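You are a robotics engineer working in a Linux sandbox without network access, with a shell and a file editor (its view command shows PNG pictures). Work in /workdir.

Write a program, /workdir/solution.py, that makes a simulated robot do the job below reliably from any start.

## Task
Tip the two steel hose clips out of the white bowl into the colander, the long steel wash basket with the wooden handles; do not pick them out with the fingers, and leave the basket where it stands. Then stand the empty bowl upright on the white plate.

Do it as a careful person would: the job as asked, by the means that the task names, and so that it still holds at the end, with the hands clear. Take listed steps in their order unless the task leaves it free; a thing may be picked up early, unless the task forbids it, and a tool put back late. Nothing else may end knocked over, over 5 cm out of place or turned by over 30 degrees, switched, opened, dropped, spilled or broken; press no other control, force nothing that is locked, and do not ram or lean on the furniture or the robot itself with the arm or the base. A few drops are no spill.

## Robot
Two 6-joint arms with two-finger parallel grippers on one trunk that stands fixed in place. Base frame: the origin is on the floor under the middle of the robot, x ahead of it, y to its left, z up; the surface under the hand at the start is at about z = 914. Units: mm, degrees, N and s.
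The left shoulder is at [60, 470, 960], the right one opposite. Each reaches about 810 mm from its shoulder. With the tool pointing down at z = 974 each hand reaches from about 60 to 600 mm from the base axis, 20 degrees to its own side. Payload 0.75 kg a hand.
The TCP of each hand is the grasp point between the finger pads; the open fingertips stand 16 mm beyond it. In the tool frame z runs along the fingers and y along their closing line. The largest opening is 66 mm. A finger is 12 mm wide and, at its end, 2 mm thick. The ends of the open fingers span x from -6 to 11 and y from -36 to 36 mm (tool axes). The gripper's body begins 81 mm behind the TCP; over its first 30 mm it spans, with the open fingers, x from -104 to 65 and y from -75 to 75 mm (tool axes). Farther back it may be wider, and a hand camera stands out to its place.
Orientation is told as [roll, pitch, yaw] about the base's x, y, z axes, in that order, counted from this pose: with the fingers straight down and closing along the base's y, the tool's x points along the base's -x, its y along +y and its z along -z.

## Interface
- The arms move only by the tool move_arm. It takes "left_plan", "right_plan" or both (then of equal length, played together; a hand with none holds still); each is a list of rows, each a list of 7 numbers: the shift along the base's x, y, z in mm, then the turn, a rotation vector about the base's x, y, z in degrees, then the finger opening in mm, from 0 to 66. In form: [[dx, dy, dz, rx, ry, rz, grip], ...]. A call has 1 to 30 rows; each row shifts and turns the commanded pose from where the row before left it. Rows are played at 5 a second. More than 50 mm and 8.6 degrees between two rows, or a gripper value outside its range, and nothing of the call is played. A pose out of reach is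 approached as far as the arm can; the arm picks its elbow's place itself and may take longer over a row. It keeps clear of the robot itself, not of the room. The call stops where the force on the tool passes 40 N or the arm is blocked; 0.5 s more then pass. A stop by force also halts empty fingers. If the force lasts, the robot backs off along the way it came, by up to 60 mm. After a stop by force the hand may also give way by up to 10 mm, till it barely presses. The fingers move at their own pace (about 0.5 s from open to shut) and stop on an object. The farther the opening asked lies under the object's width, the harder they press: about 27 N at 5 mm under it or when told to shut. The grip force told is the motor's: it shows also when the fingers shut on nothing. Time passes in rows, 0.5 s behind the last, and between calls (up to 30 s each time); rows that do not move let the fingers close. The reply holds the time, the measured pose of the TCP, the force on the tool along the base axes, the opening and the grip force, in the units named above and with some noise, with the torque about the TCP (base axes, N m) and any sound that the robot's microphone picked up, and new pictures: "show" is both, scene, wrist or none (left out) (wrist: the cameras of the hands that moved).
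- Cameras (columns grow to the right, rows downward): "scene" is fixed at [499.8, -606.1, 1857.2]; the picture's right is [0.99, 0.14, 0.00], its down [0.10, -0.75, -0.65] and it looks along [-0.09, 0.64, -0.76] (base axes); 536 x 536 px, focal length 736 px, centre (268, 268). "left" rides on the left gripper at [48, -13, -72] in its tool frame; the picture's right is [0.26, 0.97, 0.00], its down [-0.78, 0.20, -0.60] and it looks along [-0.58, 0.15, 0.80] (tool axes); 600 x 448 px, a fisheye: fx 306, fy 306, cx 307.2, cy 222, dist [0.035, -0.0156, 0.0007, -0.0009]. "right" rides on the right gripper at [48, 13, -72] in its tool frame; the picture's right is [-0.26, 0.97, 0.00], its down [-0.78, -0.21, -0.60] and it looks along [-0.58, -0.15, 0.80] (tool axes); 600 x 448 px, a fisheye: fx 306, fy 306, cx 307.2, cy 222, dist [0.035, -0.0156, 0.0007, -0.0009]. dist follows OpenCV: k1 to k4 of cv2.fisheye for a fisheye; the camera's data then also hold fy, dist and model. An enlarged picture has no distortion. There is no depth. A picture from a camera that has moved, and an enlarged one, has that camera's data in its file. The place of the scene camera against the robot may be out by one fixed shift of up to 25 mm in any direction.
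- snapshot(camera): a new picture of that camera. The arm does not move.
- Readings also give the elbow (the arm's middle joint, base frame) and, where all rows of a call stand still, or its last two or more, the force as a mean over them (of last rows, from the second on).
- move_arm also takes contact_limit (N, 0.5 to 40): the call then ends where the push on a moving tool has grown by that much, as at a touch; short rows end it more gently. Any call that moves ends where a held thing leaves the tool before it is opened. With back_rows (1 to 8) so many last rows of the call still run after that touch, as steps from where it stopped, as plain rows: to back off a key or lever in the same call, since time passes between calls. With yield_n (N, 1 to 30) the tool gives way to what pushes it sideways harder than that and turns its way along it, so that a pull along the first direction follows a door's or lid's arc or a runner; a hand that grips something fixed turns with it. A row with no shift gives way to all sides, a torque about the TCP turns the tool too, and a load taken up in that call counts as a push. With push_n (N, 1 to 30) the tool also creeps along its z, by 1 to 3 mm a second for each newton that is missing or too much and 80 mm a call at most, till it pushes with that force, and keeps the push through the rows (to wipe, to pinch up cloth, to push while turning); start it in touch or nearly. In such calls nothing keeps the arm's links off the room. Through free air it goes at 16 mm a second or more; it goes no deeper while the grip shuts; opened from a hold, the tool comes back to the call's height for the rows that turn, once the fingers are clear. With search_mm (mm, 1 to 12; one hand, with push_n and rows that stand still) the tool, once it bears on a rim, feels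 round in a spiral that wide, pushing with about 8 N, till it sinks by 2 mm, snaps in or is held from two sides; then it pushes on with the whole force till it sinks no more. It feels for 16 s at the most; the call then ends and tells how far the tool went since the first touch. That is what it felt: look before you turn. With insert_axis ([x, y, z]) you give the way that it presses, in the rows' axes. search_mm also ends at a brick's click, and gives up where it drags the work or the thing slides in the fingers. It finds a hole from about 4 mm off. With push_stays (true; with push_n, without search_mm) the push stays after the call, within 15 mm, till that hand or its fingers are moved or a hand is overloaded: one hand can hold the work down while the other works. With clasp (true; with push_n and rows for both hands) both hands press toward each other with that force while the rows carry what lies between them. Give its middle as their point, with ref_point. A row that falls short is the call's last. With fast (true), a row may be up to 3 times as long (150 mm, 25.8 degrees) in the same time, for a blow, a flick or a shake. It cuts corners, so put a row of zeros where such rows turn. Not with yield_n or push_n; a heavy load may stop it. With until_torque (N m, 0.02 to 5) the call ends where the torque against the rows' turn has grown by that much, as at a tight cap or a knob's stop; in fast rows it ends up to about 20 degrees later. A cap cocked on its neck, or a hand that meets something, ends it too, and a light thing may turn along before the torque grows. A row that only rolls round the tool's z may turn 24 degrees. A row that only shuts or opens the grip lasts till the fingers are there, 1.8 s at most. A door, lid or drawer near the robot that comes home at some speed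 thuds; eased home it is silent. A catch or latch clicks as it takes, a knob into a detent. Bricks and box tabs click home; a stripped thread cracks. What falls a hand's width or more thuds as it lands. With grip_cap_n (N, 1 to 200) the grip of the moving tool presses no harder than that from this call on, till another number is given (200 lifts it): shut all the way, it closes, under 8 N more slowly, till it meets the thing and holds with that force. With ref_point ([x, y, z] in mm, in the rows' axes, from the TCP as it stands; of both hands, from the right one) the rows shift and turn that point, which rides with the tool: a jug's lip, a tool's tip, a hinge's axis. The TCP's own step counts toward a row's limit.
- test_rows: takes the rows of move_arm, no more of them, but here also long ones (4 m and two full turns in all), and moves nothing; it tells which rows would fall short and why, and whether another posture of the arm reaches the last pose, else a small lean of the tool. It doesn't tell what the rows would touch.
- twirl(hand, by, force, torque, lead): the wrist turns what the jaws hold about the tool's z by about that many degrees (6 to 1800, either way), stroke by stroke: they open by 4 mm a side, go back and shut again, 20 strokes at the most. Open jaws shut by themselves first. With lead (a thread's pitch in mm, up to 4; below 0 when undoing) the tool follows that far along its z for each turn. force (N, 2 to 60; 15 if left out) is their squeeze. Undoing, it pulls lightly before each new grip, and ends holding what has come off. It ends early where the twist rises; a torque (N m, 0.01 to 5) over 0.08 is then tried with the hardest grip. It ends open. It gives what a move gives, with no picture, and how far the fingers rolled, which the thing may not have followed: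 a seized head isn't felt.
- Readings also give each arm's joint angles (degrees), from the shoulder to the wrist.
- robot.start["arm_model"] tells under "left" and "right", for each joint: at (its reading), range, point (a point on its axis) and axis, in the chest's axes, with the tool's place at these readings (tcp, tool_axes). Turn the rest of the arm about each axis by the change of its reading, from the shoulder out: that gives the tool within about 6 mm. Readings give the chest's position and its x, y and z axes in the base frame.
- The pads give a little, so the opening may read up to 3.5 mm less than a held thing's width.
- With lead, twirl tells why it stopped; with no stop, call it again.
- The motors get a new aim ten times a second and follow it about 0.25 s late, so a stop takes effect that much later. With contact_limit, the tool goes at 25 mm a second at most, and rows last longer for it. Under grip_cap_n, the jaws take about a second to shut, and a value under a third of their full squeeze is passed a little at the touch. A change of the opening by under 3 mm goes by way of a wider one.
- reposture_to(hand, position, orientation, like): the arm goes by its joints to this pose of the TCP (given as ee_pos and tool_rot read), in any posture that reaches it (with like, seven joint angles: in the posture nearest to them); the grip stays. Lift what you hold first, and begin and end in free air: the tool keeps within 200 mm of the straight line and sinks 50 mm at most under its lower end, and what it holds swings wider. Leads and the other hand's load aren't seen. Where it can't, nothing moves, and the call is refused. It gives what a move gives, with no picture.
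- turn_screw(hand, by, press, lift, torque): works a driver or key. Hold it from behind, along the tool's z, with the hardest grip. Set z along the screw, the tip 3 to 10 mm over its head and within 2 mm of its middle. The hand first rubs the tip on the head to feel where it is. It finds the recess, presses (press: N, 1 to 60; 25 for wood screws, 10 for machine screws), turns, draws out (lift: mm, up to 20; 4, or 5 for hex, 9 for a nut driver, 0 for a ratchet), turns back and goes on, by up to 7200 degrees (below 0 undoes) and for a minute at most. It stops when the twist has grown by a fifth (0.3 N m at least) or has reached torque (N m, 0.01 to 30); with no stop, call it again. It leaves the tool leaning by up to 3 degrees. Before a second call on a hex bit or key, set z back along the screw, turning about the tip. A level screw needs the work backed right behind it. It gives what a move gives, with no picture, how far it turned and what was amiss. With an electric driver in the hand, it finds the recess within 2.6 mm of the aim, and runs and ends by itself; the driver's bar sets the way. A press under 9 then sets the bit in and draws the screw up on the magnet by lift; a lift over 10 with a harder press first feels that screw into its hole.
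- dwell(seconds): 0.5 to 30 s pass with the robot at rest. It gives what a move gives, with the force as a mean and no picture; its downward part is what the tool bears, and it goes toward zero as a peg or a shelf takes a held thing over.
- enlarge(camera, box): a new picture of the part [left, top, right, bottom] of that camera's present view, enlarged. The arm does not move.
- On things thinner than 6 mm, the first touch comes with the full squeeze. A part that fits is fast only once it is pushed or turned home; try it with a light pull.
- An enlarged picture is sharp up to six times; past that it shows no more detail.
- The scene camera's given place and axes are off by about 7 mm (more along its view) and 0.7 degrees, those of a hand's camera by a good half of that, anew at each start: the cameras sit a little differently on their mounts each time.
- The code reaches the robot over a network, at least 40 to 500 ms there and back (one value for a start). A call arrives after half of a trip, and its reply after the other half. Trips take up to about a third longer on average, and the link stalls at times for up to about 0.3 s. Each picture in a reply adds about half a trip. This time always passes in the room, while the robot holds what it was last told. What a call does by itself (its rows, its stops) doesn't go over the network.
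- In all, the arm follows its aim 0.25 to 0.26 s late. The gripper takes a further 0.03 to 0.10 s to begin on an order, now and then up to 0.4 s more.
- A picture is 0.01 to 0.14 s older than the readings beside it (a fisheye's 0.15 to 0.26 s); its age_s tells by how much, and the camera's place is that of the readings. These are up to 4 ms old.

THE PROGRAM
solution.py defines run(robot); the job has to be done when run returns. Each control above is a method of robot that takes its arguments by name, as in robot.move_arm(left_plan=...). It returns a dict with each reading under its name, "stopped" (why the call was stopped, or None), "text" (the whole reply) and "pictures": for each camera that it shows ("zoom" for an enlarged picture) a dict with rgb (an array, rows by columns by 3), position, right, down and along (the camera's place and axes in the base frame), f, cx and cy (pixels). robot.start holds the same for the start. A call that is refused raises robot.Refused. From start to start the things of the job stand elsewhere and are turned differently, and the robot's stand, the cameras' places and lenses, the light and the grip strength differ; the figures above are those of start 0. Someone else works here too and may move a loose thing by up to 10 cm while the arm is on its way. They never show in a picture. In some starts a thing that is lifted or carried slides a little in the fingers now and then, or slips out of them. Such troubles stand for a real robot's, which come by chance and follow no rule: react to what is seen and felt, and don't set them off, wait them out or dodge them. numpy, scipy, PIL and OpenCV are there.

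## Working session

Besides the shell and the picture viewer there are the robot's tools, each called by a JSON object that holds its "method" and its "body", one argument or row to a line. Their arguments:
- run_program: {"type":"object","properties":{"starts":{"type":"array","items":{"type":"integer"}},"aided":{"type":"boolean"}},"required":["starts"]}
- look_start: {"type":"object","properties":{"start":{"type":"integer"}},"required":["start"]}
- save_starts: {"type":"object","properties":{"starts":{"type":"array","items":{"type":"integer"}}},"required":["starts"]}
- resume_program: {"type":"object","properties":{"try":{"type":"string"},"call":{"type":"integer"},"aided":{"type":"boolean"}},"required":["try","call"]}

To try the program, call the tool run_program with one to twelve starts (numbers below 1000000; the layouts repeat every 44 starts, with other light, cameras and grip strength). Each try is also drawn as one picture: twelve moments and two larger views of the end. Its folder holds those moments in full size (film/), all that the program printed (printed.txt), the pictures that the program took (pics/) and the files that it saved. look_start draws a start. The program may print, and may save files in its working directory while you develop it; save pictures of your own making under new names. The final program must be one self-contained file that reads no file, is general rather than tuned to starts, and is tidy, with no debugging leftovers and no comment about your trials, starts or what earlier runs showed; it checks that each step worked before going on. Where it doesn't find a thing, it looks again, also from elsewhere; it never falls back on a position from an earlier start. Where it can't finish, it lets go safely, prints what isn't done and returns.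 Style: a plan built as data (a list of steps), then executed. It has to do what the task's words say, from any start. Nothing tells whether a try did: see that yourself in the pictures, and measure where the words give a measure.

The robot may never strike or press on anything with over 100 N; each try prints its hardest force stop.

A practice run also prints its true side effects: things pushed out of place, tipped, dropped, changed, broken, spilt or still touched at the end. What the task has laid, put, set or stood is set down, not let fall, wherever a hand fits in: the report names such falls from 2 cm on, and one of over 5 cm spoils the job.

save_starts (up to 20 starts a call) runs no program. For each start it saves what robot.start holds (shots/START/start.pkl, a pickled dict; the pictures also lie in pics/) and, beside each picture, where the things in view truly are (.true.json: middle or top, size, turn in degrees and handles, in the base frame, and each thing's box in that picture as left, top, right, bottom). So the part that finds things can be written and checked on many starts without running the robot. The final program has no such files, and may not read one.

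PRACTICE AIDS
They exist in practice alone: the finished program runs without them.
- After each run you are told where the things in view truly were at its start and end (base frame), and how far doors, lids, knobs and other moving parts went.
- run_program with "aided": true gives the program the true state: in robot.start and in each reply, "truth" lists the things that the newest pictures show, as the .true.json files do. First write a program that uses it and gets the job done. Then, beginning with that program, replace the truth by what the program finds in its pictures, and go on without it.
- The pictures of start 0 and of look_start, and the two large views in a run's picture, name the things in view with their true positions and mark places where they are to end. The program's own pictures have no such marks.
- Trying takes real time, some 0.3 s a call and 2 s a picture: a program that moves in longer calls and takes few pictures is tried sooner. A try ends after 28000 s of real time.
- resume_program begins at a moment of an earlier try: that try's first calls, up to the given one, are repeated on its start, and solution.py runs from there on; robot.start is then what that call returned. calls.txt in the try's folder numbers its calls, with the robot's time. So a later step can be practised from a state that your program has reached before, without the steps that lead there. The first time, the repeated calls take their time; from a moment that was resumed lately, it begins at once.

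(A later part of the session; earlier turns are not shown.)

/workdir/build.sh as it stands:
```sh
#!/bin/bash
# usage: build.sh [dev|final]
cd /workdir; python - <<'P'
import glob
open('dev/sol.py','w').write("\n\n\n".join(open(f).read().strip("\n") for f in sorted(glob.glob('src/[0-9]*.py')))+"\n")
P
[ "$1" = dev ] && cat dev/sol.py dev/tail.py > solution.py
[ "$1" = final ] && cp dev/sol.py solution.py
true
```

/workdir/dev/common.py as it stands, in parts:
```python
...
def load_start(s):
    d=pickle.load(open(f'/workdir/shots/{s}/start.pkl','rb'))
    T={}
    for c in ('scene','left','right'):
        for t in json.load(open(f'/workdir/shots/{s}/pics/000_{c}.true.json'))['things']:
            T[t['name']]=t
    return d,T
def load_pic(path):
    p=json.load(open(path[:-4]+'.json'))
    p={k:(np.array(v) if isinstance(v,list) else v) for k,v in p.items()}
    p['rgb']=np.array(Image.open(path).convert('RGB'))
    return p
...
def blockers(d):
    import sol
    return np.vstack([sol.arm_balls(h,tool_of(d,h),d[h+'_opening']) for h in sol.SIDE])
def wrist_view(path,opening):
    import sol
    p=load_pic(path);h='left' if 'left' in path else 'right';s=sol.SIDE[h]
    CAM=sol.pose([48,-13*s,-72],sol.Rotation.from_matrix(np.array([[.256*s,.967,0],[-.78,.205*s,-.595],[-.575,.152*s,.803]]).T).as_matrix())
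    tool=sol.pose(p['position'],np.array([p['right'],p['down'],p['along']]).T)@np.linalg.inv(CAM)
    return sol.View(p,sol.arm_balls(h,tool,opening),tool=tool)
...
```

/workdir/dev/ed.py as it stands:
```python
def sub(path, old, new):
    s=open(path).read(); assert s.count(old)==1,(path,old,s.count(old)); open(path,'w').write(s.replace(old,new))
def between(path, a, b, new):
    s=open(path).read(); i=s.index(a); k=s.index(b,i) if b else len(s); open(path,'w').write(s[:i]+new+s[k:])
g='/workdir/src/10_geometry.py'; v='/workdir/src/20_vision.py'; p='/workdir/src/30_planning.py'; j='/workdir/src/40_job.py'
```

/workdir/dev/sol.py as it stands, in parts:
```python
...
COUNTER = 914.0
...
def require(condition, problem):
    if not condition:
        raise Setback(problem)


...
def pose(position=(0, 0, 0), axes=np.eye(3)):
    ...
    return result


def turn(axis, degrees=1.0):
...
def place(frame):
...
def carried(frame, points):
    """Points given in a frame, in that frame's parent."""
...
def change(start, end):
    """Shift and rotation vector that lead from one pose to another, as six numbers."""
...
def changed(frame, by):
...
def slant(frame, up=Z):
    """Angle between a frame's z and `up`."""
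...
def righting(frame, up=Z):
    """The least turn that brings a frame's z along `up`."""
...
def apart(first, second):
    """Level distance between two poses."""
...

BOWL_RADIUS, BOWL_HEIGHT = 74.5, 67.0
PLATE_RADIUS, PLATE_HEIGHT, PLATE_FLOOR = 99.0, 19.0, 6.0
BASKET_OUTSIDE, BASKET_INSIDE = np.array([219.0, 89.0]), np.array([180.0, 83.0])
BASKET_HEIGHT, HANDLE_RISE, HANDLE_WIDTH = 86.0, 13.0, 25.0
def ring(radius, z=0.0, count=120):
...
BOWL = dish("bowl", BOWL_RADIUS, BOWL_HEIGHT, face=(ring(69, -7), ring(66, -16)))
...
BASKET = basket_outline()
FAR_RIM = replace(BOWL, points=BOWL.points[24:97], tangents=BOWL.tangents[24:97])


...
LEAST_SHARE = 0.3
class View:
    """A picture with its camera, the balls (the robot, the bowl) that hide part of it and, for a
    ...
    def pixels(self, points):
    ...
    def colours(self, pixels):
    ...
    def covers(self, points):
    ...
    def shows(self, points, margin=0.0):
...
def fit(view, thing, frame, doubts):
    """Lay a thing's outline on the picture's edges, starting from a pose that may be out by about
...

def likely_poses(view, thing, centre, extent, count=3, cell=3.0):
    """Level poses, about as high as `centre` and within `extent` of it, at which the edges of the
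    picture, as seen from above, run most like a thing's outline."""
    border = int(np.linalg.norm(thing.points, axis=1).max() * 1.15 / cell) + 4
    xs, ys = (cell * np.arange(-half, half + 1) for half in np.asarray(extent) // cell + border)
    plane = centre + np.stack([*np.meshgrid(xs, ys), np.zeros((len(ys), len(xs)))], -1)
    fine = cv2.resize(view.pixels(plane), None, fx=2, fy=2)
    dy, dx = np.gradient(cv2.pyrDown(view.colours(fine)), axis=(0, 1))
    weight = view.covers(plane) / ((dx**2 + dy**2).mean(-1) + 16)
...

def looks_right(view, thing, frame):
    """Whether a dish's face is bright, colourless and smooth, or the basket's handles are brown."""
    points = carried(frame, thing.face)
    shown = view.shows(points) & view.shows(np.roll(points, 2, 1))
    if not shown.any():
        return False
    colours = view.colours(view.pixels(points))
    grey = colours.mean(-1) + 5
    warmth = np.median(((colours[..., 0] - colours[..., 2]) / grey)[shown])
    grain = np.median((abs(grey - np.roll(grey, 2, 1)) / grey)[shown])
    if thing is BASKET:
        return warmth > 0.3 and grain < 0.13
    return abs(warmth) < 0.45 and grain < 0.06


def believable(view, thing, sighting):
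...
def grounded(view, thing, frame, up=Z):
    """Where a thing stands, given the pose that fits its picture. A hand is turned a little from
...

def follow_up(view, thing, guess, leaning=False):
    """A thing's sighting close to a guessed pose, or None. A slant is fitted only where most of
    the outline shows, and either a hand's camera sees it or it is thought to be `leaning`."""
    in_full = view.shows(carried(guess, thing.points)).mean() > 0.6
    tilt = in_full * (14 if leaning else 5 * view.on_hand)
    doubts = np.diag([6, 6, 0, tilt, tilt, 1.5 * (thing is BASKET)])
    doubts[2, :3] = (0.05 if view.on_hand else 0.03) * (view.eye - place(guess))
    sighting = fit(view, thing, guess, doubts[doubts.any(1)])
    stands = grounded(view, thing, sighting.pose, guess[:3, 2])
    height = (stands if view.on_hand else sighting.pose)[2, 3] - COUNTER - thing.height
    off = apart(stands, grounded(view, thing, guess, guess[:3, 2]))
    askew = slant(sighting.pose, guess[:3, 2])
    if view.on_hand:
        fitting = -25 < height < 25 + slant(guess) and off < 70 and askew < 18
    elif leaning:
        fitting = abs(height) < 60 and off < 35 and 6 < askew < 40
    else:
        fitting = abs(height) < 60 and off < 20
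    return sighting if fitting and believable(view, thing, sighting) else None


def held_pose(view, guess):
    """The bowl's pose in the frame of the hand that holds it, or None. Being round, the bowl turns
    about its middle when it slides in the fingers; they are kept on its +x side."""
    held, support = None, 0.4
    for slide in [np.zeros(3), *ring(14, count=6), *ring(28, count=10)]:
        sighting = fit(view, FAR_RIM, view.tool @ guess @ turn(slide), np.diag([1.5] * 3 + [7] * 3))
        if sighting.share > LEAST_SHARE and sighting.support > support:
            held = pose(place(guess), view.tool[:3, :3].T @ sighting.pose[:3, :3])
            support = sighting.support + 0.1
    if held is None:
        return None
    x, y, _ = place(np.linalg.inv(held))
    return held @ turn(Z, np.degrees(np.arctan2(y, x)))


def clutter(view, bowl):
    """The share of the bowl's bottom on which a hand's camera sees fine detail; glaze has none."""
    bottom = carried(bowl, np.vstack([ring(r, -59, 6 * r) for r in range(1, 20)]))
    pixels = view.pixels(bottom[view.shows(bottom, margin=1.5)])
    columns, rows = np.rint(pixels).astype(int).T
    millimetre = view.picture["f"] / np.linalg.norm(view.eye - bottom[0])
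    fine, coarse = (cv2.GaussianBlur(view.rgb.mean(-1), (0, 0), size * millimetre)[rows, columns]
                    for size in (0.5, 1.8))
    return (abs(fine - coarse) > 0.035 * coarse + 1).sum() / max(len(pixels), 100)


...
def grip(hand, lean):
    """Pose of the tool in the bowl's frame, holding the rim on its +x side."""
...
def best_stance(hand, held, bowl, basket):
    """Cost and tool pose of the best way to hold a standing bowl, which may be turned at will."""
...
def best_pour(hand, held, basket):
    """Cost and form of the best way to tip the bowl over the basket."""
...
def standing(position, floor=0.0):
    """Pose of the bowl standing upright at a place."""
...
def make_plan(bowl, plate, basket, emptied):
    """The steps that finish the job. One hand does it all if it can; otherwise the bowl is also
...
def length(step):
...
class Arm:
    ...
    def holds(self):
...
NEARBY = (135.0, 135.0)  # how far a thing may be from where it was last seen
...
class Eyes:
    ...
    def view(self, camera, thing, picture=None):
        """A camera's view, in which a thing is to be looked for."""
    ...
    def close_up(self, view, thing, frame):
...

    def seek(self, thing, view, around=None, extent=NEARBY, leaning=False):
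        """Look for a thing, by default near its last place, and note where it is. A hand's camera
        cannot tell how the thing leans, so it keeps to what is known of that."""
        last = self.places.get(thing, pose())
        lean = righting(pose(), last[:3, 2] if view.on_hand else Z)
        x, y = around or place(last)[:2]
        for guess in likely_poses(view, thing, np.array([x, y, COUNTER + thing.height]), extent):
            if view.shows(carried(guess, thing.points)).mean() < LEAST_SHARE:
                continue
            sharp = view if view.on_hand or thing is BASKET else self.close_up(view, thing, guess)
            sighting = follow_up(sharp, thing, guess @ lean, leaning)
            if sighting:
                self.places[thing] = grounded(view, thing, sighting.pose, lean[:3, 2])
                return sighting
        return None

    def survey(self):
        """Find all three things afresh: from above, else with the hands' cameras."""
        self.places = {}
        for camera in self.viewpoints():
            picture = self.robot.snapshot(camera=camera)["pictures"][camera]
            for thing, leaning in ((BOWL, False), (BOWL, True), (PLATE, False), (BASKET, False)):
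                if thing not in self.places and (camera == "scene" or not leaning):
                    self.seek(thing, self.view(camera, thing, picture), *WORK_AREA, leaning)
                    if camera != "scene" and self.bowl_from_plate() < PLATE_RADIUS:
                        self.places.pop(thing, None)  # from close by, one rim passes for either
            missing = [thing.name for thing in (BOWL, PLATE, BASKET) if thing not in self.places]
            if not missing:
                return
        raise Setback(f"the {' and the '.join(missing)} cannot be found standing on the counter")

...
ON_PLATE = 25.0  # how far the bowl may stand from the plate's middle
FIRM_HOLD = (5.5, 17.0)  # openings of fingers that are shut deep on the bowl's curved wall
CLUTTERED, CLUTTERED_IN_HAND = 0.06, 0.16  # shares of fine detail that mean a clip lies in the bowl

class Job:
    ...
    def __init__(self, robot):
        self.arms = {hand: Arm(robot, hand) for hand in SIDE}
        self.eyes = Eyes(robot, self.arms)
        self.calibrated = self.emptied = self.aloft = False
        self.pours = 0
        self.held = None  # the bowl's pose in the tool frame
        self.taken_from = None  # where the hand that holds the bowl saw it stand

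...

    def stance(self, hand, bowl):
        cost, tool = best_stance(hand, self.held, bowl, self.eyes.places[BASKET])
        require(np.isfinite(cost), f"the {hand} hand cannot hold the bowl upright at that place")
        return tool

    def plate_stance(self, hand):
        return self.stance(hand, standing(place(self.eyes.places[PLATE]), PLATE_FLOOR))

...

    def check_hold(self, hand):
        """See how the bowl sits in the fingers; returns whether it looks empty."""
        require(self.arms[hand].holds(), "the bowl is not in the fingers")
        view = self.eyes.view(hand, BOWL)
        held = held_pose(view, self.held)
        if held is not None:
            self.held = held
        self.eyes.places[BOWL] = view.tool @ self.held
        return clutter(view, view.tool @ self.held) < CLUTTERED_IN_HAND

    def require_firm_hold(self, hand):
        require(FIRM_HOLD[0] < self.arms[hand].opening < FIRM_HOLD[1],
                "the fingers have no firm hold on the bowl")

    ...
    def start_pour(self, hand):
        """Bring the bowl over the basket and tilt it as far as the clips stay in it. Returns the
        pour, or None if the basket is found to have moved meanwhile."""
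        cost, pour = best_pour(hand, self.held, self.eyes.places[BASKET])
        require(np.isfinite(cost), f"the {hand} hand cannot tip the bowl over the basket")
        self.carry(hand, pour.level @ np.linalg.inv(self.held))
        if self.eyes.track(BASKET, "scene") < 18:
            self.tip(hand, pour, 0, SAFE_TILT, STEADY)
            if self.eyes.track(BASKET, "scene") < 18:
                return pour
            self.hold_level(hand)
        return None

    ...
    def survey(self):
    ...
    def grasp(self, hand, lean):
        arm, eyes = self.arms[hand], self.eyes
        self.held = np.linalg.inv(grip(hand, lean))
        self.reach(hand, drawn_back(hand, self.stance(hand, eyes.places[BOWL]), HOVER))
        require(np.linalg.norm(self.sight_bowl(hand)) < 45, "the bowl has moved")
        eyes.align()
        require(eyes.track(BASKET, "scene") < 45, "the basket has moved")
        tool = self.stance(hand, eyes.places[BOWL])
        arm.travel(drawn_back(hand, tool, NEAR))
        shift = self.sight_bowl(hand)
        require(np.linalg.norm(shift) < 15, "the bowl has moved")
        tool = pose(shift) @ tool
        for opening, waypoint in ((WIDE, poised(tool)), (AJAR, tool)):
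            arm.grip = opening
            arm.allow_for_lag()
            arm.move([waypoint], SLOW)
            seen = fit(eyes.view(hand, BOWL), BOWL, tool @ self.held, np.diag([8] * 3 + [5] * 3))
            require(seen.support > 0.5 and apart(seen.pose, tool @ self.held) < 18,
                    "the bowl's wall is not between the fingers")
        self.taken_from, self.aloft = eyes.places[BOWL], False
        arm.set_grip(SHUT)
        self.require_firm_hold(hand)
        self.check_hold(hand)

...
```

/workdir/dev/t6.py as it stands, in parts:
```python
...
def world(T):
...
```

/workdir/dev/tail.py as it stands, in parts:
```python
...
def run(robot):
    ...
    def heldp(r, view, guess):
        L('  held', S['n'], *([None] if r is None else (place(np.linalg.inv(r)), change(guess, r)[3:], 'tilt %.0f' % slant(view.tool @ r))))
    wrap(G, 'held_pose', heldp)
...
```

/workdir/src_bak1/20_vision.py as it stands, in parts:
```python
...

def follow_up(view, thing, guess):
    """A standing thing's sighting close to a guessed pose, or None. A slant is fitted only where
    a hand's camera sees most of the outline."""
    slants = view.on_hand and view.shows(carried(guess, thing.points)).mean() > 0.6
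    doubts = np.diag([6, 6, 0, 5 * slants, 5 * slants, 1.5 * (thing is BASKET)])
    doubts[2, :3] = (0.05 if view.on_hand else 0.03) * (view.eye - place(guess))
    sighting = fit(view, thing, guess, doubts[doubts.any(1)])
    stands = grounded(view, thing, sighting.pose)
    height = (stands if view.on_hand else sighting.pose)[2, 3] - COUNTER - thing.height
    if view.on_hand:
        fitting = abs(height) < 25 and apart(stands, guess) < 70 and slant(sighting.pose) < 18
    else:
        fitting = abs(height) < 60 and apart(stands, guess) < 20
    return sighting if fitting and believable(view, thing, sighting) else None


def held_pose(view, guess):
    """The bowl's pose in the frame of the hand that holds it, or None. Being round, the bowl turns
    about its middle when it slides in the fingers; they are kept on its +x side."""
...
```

View /tmp/m.png

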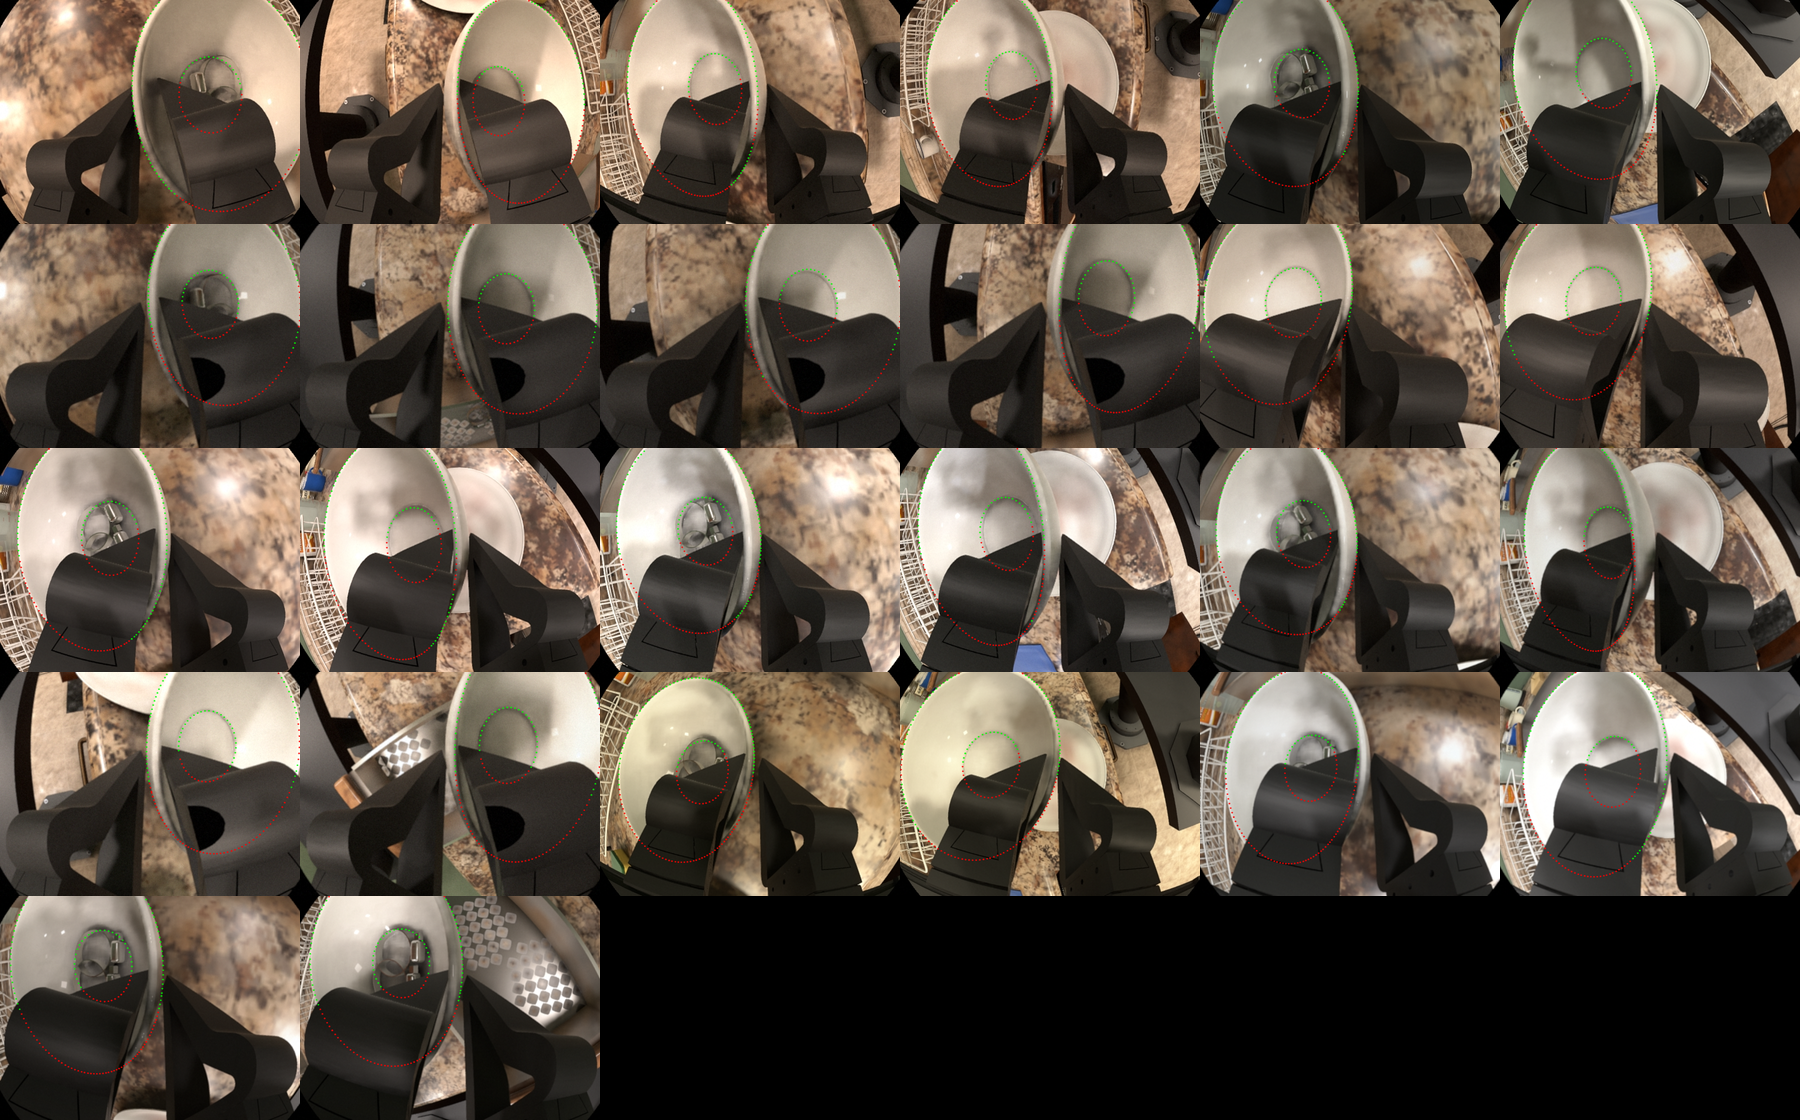

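```bash
cd /workdir/dev && python - <<'P'
from ed import *
sub(g,"FAR_RIM = replace(BOWL, points=BOWL.points[24:97], tangents=BOWL.tangents[24:97])\n","")
sub(g,"BOWL_RADIUS, BOWL_HEIGHT = 74.5, 67.0\n","BOWL_RADIUS, BOWL_HEIGHT = 74.5, 67.0\nBOTTOM_RADIUS, BOTTOM_DEPTH = 34.0, 57.0\n")
between(v,'def held_pose','    pixels = view.pixels(bottom','''def held_pose(view, intended):
    """The bowl's pose in the frame of the hand that holds it, or None. Being round, the bowl turns
    about its middle when it slides in the fingers; they are kept on its +x side."""
    expected = view.tool @ intended
    points = np.vstack([ring(BOWL_RADIUS + 0.5, -1.5, 720), ring(BOTTOM_RADIUS, -BOTTOM_DEPTH, 330)])
    in_picture = np.cumsum(1 / np.linalg.norm(carried(expected, points) - view.eye, axis=1))
    points = points[np.searchsorted(in_picture, np.arange(180) / 180 * in_picture[-1])]
    outline = replace(BOWL, points=points, tangents=np.cross(Z, points) / BOWL_RADIUS)
    slides = [np.zeros(3), *ring(10, count=6), *ring(22, count=10)]
    sightings = [fit(view, outline, expected @ turn(slide), np.diag([5] * 3 + [6] * 3))
                 for slide in slides]
    for rough in sorted(sightings, key=lambda sighting: sighting.support)[-4:]:
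        sightings.append(fit(view, outline, rough.pose, np.diag([3] * 6)))
    best = max(sightings, key=lambda sighting: sighting.support)
    held = np.linalg.inv(view.tool) @ best.pose
    if best.support < 0.55 or np.linalg.norm(place(held) - place(intended)) > 25:
        return None
    x, y, _ = place(np.linalg.inv(held))
    return held @ turn(Z, np.degrees(np.arctan2(y, x)))


def clutter(view, bowl):
    """The share of the bowl's bottom on which a hand's camera sees fine detail; glaze has none."""
    bottom = carried(bowl, np.vstack([ring(r, -BOTTOM_DEPTH, 6 * r) for r in range(1, 25)]))
''')
P
cd .. && ./build.sh && cd dev && cat > t22.py <<'E'
from common import *
from sol import *
import sys,time
S=pickle.load(open('inhand.pkl','rb'))
for s in S:
    h='left' if 'left' in s[0] else 'right'
    lean=35 if '004' in s[0] or '009_start1/' in s[0] and h=='right' else 15 if '010' in s[0] else 25
    if '008' in s[0]: s=s[1:]
    g0=np.linalg.inv(grip(h,lean));print(s[0][8:20],end=': ')
    for k,f in enumerate(s):
        v=wrist_view(f,10)
        g=held_pose(v,g0)
        if g is None: print(None,end=' | ');continue
        d=np.linalg.inv(g0)@g
        print('r%d,%d c%d'%(*(d[:2,2]*57).round(),100*clutter(v,v.tool@g)),end=' | ')
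    print()
E
python t22.py
```

```text
008_start0/p: r-1,-3 c27 | r-1,-3 c30 | r-1,-3 c31 | r-1,-3 c5 | r-2,-3 c0 | r-2,-3 c0 | r-2,-3 c1 | r-2,-3 c1 | 
008_start0/p: r0,-2 c1 | r0,-2 c0 | r0,-2 c1 | r0,-2 c1 | r1,-2 c0 | r1,-2 c0 | r0,-2 c0 | r-1,-2 c1 | 
008_start0/p: r-1,-4 c0 | r0,-5 c0 | r-1,-4 c0 | r-1,-5 c0 | r7,-5 c0 | r1,-3 c0 | r-1,-4 c0 | r-1,-4 c0 | r-1,-5 c0 | r0,-5 c0 | 
009_start1/p: r12,6 c25 | r0,6 c10 | r-1,7 c4 | r0,7 c32 | r1,5 c0 | r-1,6 c0 | 
009_start1/p: r-1,-7 c0 | r1,-7 c0 | r0,-7 c0 | r0,-7 c0 | 
009_start10/: r9,-6 c41 | r10,-4 c53 | r8,-11 c50 | r8,-11 c14 | r5,-10 c0 | r5,-12 c0 | r7,-13 c0 | 
009_start11/: r9,1 c35 | r10,2 c45 | r10,3 c32 | r6,2 c23 | r8,2 c5 | r8,2 c4 | r9,3 c4 | 
009_start11/: r10,4 c4 | r8,4 c3 | r10,5 c4 | r9,8 c2 | r10,8 c1 | None | r3,10 c2 | 
009_start11/: r11,0 c8 | r12,1 c7 | 
009_start14/: r6,-6 c43 | r3,-5 c36 | r-1,-4 c33 | r-2,-4 c3 | r-1,-5 c0 | r-2,-4 c0 | r-1,-4 c0 | 
009_start4/p: r8,-8 c35 | r8,-9 c40 | r3,-7 c36 | r1,-7 c9 | r1,-7 c0 | r1,-9 c0 | r1,-8 c0 | 
009_start97/: r8,-7 c49 | r-3,-6 c43 | r-2,-6 c42 | None | r-3,-6 c0 | r-3,-6 c0 | r-4,-6 c0 | r-3,-6 c0 | r-4,-6 c0 | 
010_start11/: r10,0 c3 | r3,1 c4 | r12,0 c3 | r7,2 c1 | r12,2 c1 | r9,1 c2 | 
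004_start5/p: r6,-1 c3 | r12,1 c18 | r11,0 c16 | r11,0 c8 | r11,0 c10 | r13,0 c17 | r17,0 c18 | r17,0 c0 | r18,1 c0 | r17,0 c0 | r17,0 c0 | 
004_start6/p: r1,-1 c7 | r1,-2 c14 | r1,-2 c12 | r1,-4 c1 | r2,-5 c20 | r4,-5 c15 | r4,-5 c0 | r1,-5 c0 | r1,-4 c0 | r1,-4 c0 | r0,-4 c0 | 
004_start9/p: r9,-21 c41 | r10,-20 c40 | r8,-22 c42 | r4,-18 c38 | r5,-18 c38 | r4,-18 c40 | r9,-23 c40 | r9,-23 c40 | r8,-23 c40 | 
```

```bash
cd /workdir/dev && python - <<'P'
from ed import *
between(v,'def likely_poses','def looks_right','''def likely_poses(view, thing, attitudes, centre, extent, count=3, cell=3.0):
    """Poses in one of the given attitudes, about as high as `centre` and within `extent` of it, at
    which the edges of the picture, as seen from above, run most like a thing's outline."""
    sight = (centre - view.eye) / (centre - view.eye)[2]
    flattened = pose(axes=np.eye(3) - np.outer(sight, Z)) @ attitudes
    outlines, runs = carried(flattened, thing.points), carried(flattened, thing.tangents)
    border = int(abs(outlines).max() * 1.15 / cell) + 4
    xs, ys = (cell * np.arange(-half, half + 1) for half in np.asarray(extent) // cell + border)
    plane = centre + np.stack([*np.meshgrid(xs, ys), np.zeros((len(ys), len(xs)))], -1)
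    fine = cv2.resize(view.pixels(plane), None, fx=2, fy=2)
    dy, dx = np.gradient(cv2.pyrDown(view.colours(fine)), axis=(0, 1))
    weight = view.covers(plane) / ((dx**2 + dy**2).mean(-1) + 16)
    field = np.stack([(dx**2 - dy**2).mean(-1), (2 * dx * dy).mean(-1)], -1) * weight[..., None]
    field = cv2.GaussianBlur(field.astype(np.float32), (0, 0), 0.7)
    best, best_index, best_size = -np.inf, 0, 1
    for index, outline in enumerate(outlines):
        angles = 2 * np.arctan2(runs[index, :, 1], runs[index, :, 0])
        for size in np.linspace(0.95, 1.05, 5) if thing is BASKET else np.linspace(0.91, 1.09, 7):
            cells = np.rint(outline * size / cell).astype(int) + border
            stencil = np.zeros((2 * border + 1, 2 * border + 1, 2), np.float32)
            stencil[cells[:, 1], cells[:, 0]] = -np.stack([np.cos(angles), np.sin(angles)], -1)
            match = cv2.matchTemplate(field, stencil, cv2.TM_CCORR)
            best_index = np.where(match > best, index, best_index)
            best_size = np.where(match > best, size, best_size)
            best = np.maximum(best, match)
    for _ in range(count):
        row, column = peak = np.unravel_index(np.argmax(best), best.shape)
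        ray = (plane[row + border, column + border] - view.eye) / best_size[peak]
        yield pose(view.eye + ray) @ attitudes[best_index[peak]]
        best[max(row - 8, 0):row + 9, max(column - 8, 0):column + 9] = -np.inf


''')
between(v,'def follow_up','def held_pose','''def follow_up(view, thing, guess):
    """A thing's sighting close to a guessed pose, or None. A slant is fitted only where most of
    the outline shows, and either a hand's camera sees it or it is guessed to lean."""
    up = guess[:3, 2]
    in_full = view.shows(carried(guess, thing.points)).mean() > 0.6
    slants = in_full and (view.on_hand or slant(guess) > 1)
    doubts = np.diag([6, 6, 0, 5 * slants, 5 * slants, 1.5 * (thing is BASKET)])
    doubts[2, :3] = (0.05 if view.on_hand else 0.03) * (view.eye - place(guess))
    sighting = fit(view, thing, guess, doubts[doubts.any(1)])
    stands = grounded(view, thing, sighting.pose, up)
    height = (stands if view.on_hand else sighting.pose)[2, 3] - COUNTER - thing.height
    most_height, most_shift = (25 + slant(guess), 70) if view.on_hand else (60, 20)
    fitting = (abs(height) < most_height and slant(sighting.pose, up) < 18
               and apart(stands, grounded(view, thing, guess, up)) < most_shift)
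    return sighting if fitting and believable(view, thing, sighting) else None


''')
between(j,'    def seek(self','    def survey(','''    def seek(self, thing, view, around=None, extent=NEARBY, leaning=False):
        """Look for a thing, by default near its last place, and note where it is. A hand's camera
        cannot tell how a dish leans, so it keeps to what is known of that."""
        last = self.places.get(thing, pose())
        centre = np.array([*around, COUNTER + thing.height]) if around else place(last)
        if leaning:
            attitudes = turn(np.vstack([ring(10, count=8), ring(19, count=12), ring(28, count=16)]))
        elif thing is BASKET:
            attitudes = turn(Z, np.arange(-90, 90, 2.5))
        else:
            attitudes = righting(pose(), last[:3, 2] if view.on_hand else Z)[None]
        for guess in likely_poses(view, thing, attitudes, centre, extent):
            if view.shows(carried(guess, thing.points)).mean() < LEAST_SHARE:
                continue
            sharp = view if view.on_hand or thing is BASKET else self.close_up(view, thing, guess)
            sighting = follow_up(sharp, thing, guess)
            if sighting:
                self.places[thing] = grounded(view, thing, sighting.pose, guess[:3, 2])
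                return sighting
        return None

''')
between(j,'    def check_hold(','    def require_firm_hold(','''    def check_hold(self, hand):
        """See how the bowl sits in the fingers; returns whether it looks empty."""
        require(self.arms[hand].holds(), "the bowl is not in the fingers")
        view = self.eyes.view(hand, BOWL)
        seen = held_pose(view, self.intended)
        if seen is None:
            seen = self.held
        slide = change(self.intended, seen)
        self.held = changed(self.intended, slide / max(np.linalg.norm(slide[3:]) / MOST_SLIDE, 1))
        self.eyes.places[BOWL] = view.tool @ seen
        return clutter(view, view.tool @ seen) < CLUTTERED_IN_HAND

''')
sub(j,'0.06, 0.16  # shares of fine detail that mean a clip lies in the bowl','0.06, 0.09  # shares of fine detail that mean a clip is in the bowl')
sub(j,'FIRM_HOLD =','MOST_SLIDE = 22.0  # how much of a turn of the bowl in the fingers the wrist makes up for\nFIRM_HOLD =')
sub(j,"        self.held = None  # the bowl's pose in the tool frame","        self.intended = self.held = None  # the bowl's pose in the tool frame")
sub(j,"        self.held = np.linalg.inv(grip(hand, lean))","        self.intended = self.held = np.linalg.inv(grip(hand, lean))")
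sub('tail.py',"(place(np.linalg.inv(r)), change(guess, r)[3:],","(place(np.linalg.inv(guess) @ r), (np.linalg.inv(guess) @ r)[:2, 2] * 57,")
P
cd .. && ./build.sh dev && cd dev && cat > t23.py <<'E'
from common import *
from sol import *
import sol
# leaning-bowl search on stored pictures, and feasibility of stances under slides
d,T=load_start(11)
import glob
for f in sorted(glob.glob('../runs/010_start11/pics/*scene.png'))[:9]:
    v=View(load_pic(f),blockers(d))
    A=turn(np.vstack([ring(10, count=8), ring(19, count=12), ring(28, count=16)]))
    print(f[-14:],[(place(g).round(),round(slant(g)),bool(follow_up(v,BOWL,g))) for g in likely_poses(v,BOWL,A,np.array([500,0,981.]),(255,660))])
from t6 import world
for s in (0,1,11,15,17):
    d,T=load_start(s);b,p,k=world(T);st=make_plan(b,p,k,False)[0];h=st.arguments[0];g0=np.linalg.inv(grip(*st.arguments))
    print(s,[('%.0f'%best_pour(h,g0@turn(sl),k)[0],'%.0f'%best_stance(h,g0@turn(sl),standing(place(p)) if h=='left' else b,k)[0]) for sl in ring(22,count=8)])
E
python t23.py
```

```text
/135_scene.png [(array([422., 120., 981.]), 10, False), (array([ 362.,  294., 1055.]), 19, False), (array([ 387.,  299., 1055.]), 19, False)]
/150_scene.png [(array([ 387.,  299., 1055.]), 19, False), (array([ 362.,  294., 1055.]), 19, False), (array([ 382.,  318., 1007.]), 19, False)]
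/165_scene.png [(array([425., 111., 981.]), 19, True), (array([ 362.,  294., 1055.]), 19, False), (array([ 387.,  299., 1055.]), 19, False)]
/173_scene.png [(array([425., 111., 981.]), 19, True), (array([ 362.,  294., 1055.]), 19, False), (array([ 387.,  299., 1055.]), 19, False)]
/188_scene.png [(array([ 387.,  299., 1055.]), 19, False), (array([ 362.,  294., 1055.]), 19, False), (array([ 382.,  318., 1007.]), 19, False)]
/202_scene.png [(array([422., 120., 981.]), 10, True), (array([ 362.,  294., 1055.]), 19, False), (array([ 387.,  299., 1055.]), 19, False)]
/210_scene.png [(array([422., 120., 981.]), 10, True), (array([ 362.,  294., 1055.]), 19, False), (array([ 387.,  299., 1055.]), 19, False)]
/219_scene.png [(array([425., 111., 981.]), 19, True), (array([ 362.,  294., 1055.]), 19, False), (array([ 387.,  299., 1055.]), 19, False)]
/223_scene.png [(array([425., 111., 981.]), 19, True), (array([ 362.,  294., 1055.]), 19, False), (array([ 387.,  299., 1055.]), 19, False)]
0 [('inf', '2'), ('inf', '1'), ('inf', '1'), ('2', '1'), ('1', 'inf'), ('1', 'inf'), ('2', 'inf'), ('2', 'inf')]
1 [('2', 'inf'), ('2', '4'), ('3', 'inf'), ('3', 'inf'), ('2', 'inf'), ('2', 'inf'), ('2', 'inf'), ('2', 'inf')]
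11 [('2', 'inf'), ('2', '1'), ('3', '3'), ('3', 'inf'), ('2', '1'), ('2', 'inf'), ('2', 'inf'), ('2', 'inf')]
15 [('inf', '2'), ('inf', '1'), ('inf', '1'), ('11', '1'), ('2', 'inf'), ('2', 'inf'), ('2', 'inf'), ('2', 'inf')]
17 [('2', 'inf'), ('2', '2'), ('2', 'inf'), ('3', 'inf'), ('2', '4'), ('1', 'inf'), ('2', 'inf'), ('1', 'inf')]
```

```bash
cd /workdir/dev && python - <<'P'
from ed import *
between(j,'    def stance(','    def plate_stance(','''    def easiest(self, best_way, hand, *where):
        """The best stance or pour, or None. Where making up for all of the bowl's slide in the
        fingers would strain the arm, part of the slide is left as a tilt."""
        slide, options = change(self.intended, self.held), []
        for part in (1, 0.6, 0.3, 0):
            held = changed(self.intended, part * slide)
            cost, way = best_way(hand, held, *where, self.eyes.places[BASKET])
            options.append((cost + ((1 - part) * length(slide) / 25)**2, way, held))
        cost, way, self.held = min(options, key=lambda option: option[0])
        return way if np.isfinite(cost) else None

    def stance(self, hand, bowl):
        tool = self.easiest(best_stance, hand, bowl)
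        require(tool is not None, f"the {hand} hand cannot hold the bowl upright at that place")
        return tool

''')
sub(j,'''        cost, pour = best_pour(hand, self.held, self.eyes.places[BASKET])
        require(np.isfinite(cost), f"the''','''        pour = self.easiest(best_pour, hand)
        require(pour, f"the''')
P
cd .. && ./build.sh dev && cat > sm.sh <<'E'
#!/bin/bash
# short view of logs
for d in "$@"; do echo "== $d"; grep -E "PRINT|END|betw|  ! " $d/log.txt | cut -c1-110; done
E
chmod +x sm.sh
```

```text
(no output)
```

{"method": "run_program", "body": {
  "starts": [11,17,15,55,2,3],
  "aided": true
}}

```text
start 11: the program ran to its end; ended at 138 s after 88 calls; force stops 0; side effects: none; picture: runs/011_start11/film.png
truly, at the start (base frame, mm): cereal bowl middle [520.0, 0.0, 948.0], turned -90.0 degrees; colander middle [490.0, -288.0, 963.0], turned 4.0 degrees; hose clip middle [518.0, -13.0, 930.0], turned -89.0 degrees; hose clip middle [522.0, 13.0, 930.0], turned -89.0 degrees; plate top [390.0, 241.0, 920.0], turned -6.0 degrees; side plate middle [390.0, 241.0, 924.0], turned -6.0 degrees; wood screw middle [645.0, -650.0, 968.0], slid to 0.0 (shut 0.0, open 24.0); sponge middle [635.0, 310.0, 930.0]; microfibre cloth middle [660.0, 563.0, 917.0], its own corners [[548.0, 675.0, 917.0], [547.0, 452.0, 917.0], [771.0, 450.0, 918.0], [773.0, 675.0, 918.0]], 100% lying open; timber cleat middle [645.0, -650.0, 933.0], turned -90.0 degrees
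truly, at the end (base frame, mm): cereal bowl middle [413.0, 245.0, 954.0], turned -87.0 degrees; colander middle [490.0, -288.0, 963.0], turned 4.0 degrees; hose clip middle [477.0, -304.0, 923.0], turned -89.0 degrees; hose clip middle [472.0, -278.0, 923.0], turned -89.0 degrees; plate top [390.0, 241.0, 920.0], turned -6.0 degrees; side plate middle [390.0, 241.0, 924.0], turned -6.0 degrees; sponge middle [635.0, 310.0, 930.0]; wood screw middle [645.0, -650.0, 968.0], slid to 0.0 (shut 0.0, open 24.0); microfibre cloth middle [660.0, 563.0, 917.0], its own corners [[548.0, 675.0, 917.0], [547.0, 452.0, 917.0], [771.0, 450.0, 918.0], [773.0, 675.0, 918.0]], 100% lying open
truly, parts that move: wood screw slides from 0 (shut) to 24 (open) mm: 0 at the start, 0 to 0 on the way, 0 at the end; cloth drawer slides from 0 (shut) to 380 (open) mm: 0 at the start, 0 to 0 on the way, 0 at the end; tool drawer slides from 0 (shut) to 380 (open) mm: 0 at the start, 0 to 0 on the way, 0 at the end
Done.

start 17: the program ran to its end; ended at 126 s after 74 calls; force stops 0; side effects: none; picture: runs/011_start17/film.png
truly, at the start (base frame, mm): cereal bowl middle [520.0, 0.0, 948.0], turned -90.0 degrees; colander middle [520.0, -180.0, 963.0], turned 0.0 degrees; hose clip middle [518.0, -13.0, 930.0], turned -89.0 degrees; hose clip middle [522.0, 13.0, 930.0], turned -89.0 degrees; plate top [408.0, 225.0, 920.0], turned -156.0 degrees; side plate middle [408.0, 225.0, 924.0], turned -156.0 degrees; sponge middle [635.0, 310.0, 930.0]; microfibre cloth middle [660.0, 563.0, 917.0], its own corners [[548.0, 675.0, 917.0], [547.0, 452.0, 917.0], [771.0, 450.0, 918.0], [773.0, 675.0, 918.0]], 100% lying open; timber cleat middle [645.0, -650.0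, 933.0], turned -90.0 degrees
truly, at the end (base frame, mm): cereal bowl middle [407.0, 231.0, 954.0], turned -89.0 degrees; colander middle [520.0, -180.0, 963.0], turned 0.0 degrees; hose clip middle [385.0, -211.0, 924.0], turned -108.0 degrees; hose clip middle [397.0, -188.0, 924.0], turned -108.0 degrees; plate top [408.0, 225.0, 920.0], turned -156.0 degrees; side plate middle [408.0, 225.0, 924.0], turned -156.0 degrees; sponge middle [635.0, 310.0, 930.0]; wood screw middle [645.0, -650.0, 968.0], slid to 0.0 (shut 0.0, open 24.0); microfibre cloth middle [660.0, 563.0, 917.0], its own corners [[548.0, 675.0, 917.0], [547.0, 452.0, 917.0], [771.0, 450.0, 918.0], [773.0, 675.0, 918.0]], 100% lying open; timber cleat middle [645.0, -650.0, 933.0], turned -90.0 degrees
truly, parts that move: cloth drawer slides from 0 (shut) to 380 (open) mm: 0 at the start, 0 to 0 on the way, 0 at the end; tool drawer slides from 0 (shut) to 380 (open) mm: 0 at the start, 0 to 0 on the way, 0 at the end; wood screw slides from 0 (shut) to 24 (open) mm: 0 at the start, 0 to 0 on the way, 0 at the end
Done.

start 15: the program ran to its end; ended at 110 s after 51 calls; force stops 0; side effects: none; picture: runs/011_start15/film.png
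truly, at the start (base frame, mm): cereal bowl middle [520.0, 150.0, 948.0], turned -90.0 degrees; colander middle [495.0, -113.0, 963.0], turned -7.0 degrees; hose clip middle [518.0, 137.0, 930.0], turned -89.0 degrees; hose clip middle [522.0, 163.0, 930.0], turned -89.0 degrees; plate top [443.0, 411.0, 920.0], turned 74.0 degrees; side plate middle [443.0, 411.0, 924.0], turned 74.0 degrees; wood screw middle [645.0, -500.0, 968.0], slid to 0.0 (shut 0.0, open 24.0); sponge middle [635.0, 460.0, 930.0]; timber cleat middle [645.0, -500.0, 933.0], turned -90.0 degrees
truly, at the end (base frame, mm): cereal bowl middle [440.0, 403.0, 954.0], turned -90.0 degrees; colander middle [495.0, -113.0, 963.0], turned -7.0 degrees; hose clip middle [480.0, -83.0, 923.0], turned -14.0 degrees; hose clip middle [454.0, -81.0, 923.0], turned -14.0 degrees; plate top [443.0, 411.0, 920.0], turned 74.0 degrees; side plate middle [443.0, 411.0, 924.0], turned 74.0 degrees; wood screw middle [645.0, -500.0, 968.0], slid to 0.0 (shut 0.0, open 24.0); sponge middle [635.0, 460.0, 930.0]; timber cleat middle [645.0, -500.0, 933.0], turned -90.0 degrees
truly, parts that move: wood screw slides from 0 (shut) to 24 (open) mm: 0 at the start, 0 to 0 on the way, 0 at the end; cloth drawer slides from 0 (shut) to 380 (open) mm: 0 at the start, 0 to 0 on the way, 0 at the end; tool drawer slides from 0 (shut) to 380 (open) mm: 0 at the start, 0 to 0 on the way, 0 at the end; dishwasher start button slides from 0 (shut) to 3 (open) mm: -0 at the start, -0 to -0 on the way, -0 at the end
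Done.

start 55: the program ran to its end; ended at 140 s after 76 calls; force stops 0; side effects: none; picture: runs/011_start55/film.png
truly, at the start (base frame, mm): cereal bowl middle [520.0, 0.0, 948.0], turned -90.0 degrees; colander middle [490.0, -288.0, 963.0], turned 4.0 degrees; hose clip middle [518.0, -13.0, 930.0], turned -89.0 degrees; hose clip middle [522.0, 13.0, 930.0], turned -89.0 degrees; plate top [390.0, 241.0, 920.0], turned -6.0 degrees; side plate middle [390.0, 241.0, 924.0], turned -6.0 degrees; wood screw middle [645.0, -650.0, 968.0], slid to 0.0 (shut 0.0, open 24.0); sponge middle [635.0, 310.0, 930.0]; microfibre cloth middle [660.0, 563.0, 917.0], its own corners [[548.0, 675.0, 917.0], [547.0, 452.0, 917.0], [771.0, 450.0, 918.0], [773.0, 675.0, 918.0]], 100% lying open; timber cleat middle [645.0, -650.0, 933.0], turned -90.0 degrees
truly, at the end (base frame, mm): cereal bowl middle [405.0, 240.0, 954.0], turned -84.0 degrees; colander middle [490.0, -288.0, 963.0], turned 4.0 degrees; hose clip middle [514.0, -347.0, 923.0], turned -131.0 degrees; hose clip middle [528.0, -324.0, 923.0], turned -131.0 degrees; plate top [390.0, 241.0, 920.0], turned -6.0 degrees; side plate middle [390.0, 241.0, 924.0], turned -6.0 degrees; sponge middle [635.0, 310.0, 930.0]; wood screw middle [645.0, -650.0, 968.0], slid to 0.0 (shut 0.0, open 24.0); microfibre cloth middle [660.0, 563.0, 917.0], its own corners [[548.0, 675.0, 917.0], [547.0, 452.0, 917.0], [771.0, 450.0, 918.0], [773.0, 675.0, 918.0]], 100% lying open
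truly, parts that move: wood screw slides from 0 (shut) to 24 (open) mm: 0 at the start, 0 to 0 on the way, 0 at the end; cloth drawer slides from 0 (shut) to 380 (open) mm: 0 at the start, 0 to 0 on the way, 0 at the end; tool drawer slides from 0 (shut) to 380 (open) mm: 0 at the start, 0 to 0 on the way, 0 at the end; dishwasher start button slides from 0 (shut) to 3 (open) mm: -0 at the start, -0 to -0 on the way, -0 at the end
Done.

start 2: the program ran to its end; ended at 83 s after 50 calls; force stops 0; side effects: none; picture: runs/011_start2/film.png
truly, at the start (base frame, mm): cereal bowl middle [520.0, 100.0, 948.0], turned -90.0 degrees; colander middle [520.0, -80.0, 963.0], turned 0.0 degrees; hose clip middle [518.0, 87.0, 930.0], turned -89.0 degrees; hose clip middle [522.0, 113.0, 930.0], turned -89.0 degrees; plate top [383.0, 347.0, 920.0], turned -4.0 degrees; side plate middle [383.0, 347.0, 924.0], turned -4.0 degrees; wood screw middle [645.0, -550.0, 968.0], slid to 0.0 (shut 0.0, open 24.0); sponge middle [635.0, 410.0, 930.0]; timber cleat middle [645.0, -550.0, 933.0], turned -90.0 degrees
truly, at the end (base frame, mm): cereal bowl middle [384.0, 345.0, 954.0], turned -114.0 degrees; colander middle [520.0, -80.0, 963.0], turned 0.0 degrees; hose clip middle [459.0, -34.0, 923.0], turned -42.0 degrees; hose clip middle [437.0, -20.0, 923.0], turned -42.0 degrees; plate top [383.0, 347.0, 920.0], turned -4.0 degrees; side plate middle [383.0, 347.0, 924.0], turned -4.0 degrees; wood screw middle [645.0, -550.0, 968.0], slid to 0.0 (shut 0.0, open 24.0); sponge middle [635.0, 410.0, 930.0]; timber cleat middle [645.0, -550.0, 933.0], turned -90.0 degrees
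truly, parts that move: wood screw slides from 0 (shut) to 24 (open) mm: 0 at the start, 0 to 0 on the way, 0 at the end; cloth drawer slides from 0 (shut) to 380 (open) mm: 0 at the start, 0 to 0 on the way, 0 at the end; tool drawer slides from 0 (shut) to 380 (open) mm: 0 at the start, 0 to 0 on the way, 0 at the end
Done.

start 3: the program ran to its end; ended at 83 s after 50 calls; force stops 0; side effects: none; picture: runs/011_start3/film.png
truly, at the start (base frame, mm): cereal bowl middle [470.0, 150.0, 948.0], turned -90.0 degrees; colander middle [471.0, -76.0, 963.0], turned 179.0 degrees; hose clip middle [468.0, 137.0, 930.0], turned -89.0 degrees; hose clip middle [472.0, 163.0, 930.0], turned -89.0 degrees; plate top [393.0, 392.0, 920.0], turned 164.0 degrees; side plate middle [393.0, 392.0, 924.0], turned 164.0 degrees; wood screw middle [595.0, -500.0, 968.0], slid to 0.0 (shut 0.0, open 24.0); sponge middle [585.0, 460.0, 930.0]; timber cleat middle [595.0, -500.0, 933.0], turned -90.0 degrees; cross screwdriver middle [545.0, -750.0, 929.0], turned -86.0 degrees; spoon middle [605.0, -315.0, 923.0], turned -2.0 degrees
truly, at the end (base frame, mm): cereal bowl middle [385.0, 390.0, 954.0], turned -96.0 degrees; colander middle [471.0, -76.0, 963.0], turned 179.0 degrees; hose clip middle [424.0, -69.0, 923.0], turned -10.0 degrees; hose clip middle [397.0, -68.0, 923.0], turned -10.0 degrees; plate top [393.0, 392.0, 920.0], turned 164.0 degrees; side plate middle [393.0, 392.0, 924.0], turned 164.0 degrees; wood screw middle [595.0, -500.0, 968.0], slid to 0.0 (shut 0.0, open 24.0); sponge middle [585.0, 460.0, 930.0]; timber cleat middle [595.0, -500.0, 933.0], turned -90.0 degrees; cross screwdriver middle [545.0, -750.0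, 929.0], turned -86.0 degrees; spoon middle [605.0, -315.0, 923.0], turned -2.0 degrees
truly, parts that move: wood screw slides from 0 (shut) to 24 (open) mm: 0 at the start, 0 to 0 on the way, 0 at the end; cloth drawer slides from 0 (shut) to 380 (open) mm: 0 at the start, 0 to 0 on the way, 0 at the end; tool drawer slides from 0 (shut) to 380 (open) mm: 0 at the start, 0 to 0 on the way, 0 at the end; dishwasher start button slides from 0 (shut) to 3 (open) mm: -0 at the start, -0 to -0 on the way, -0 at the end
Done.
```

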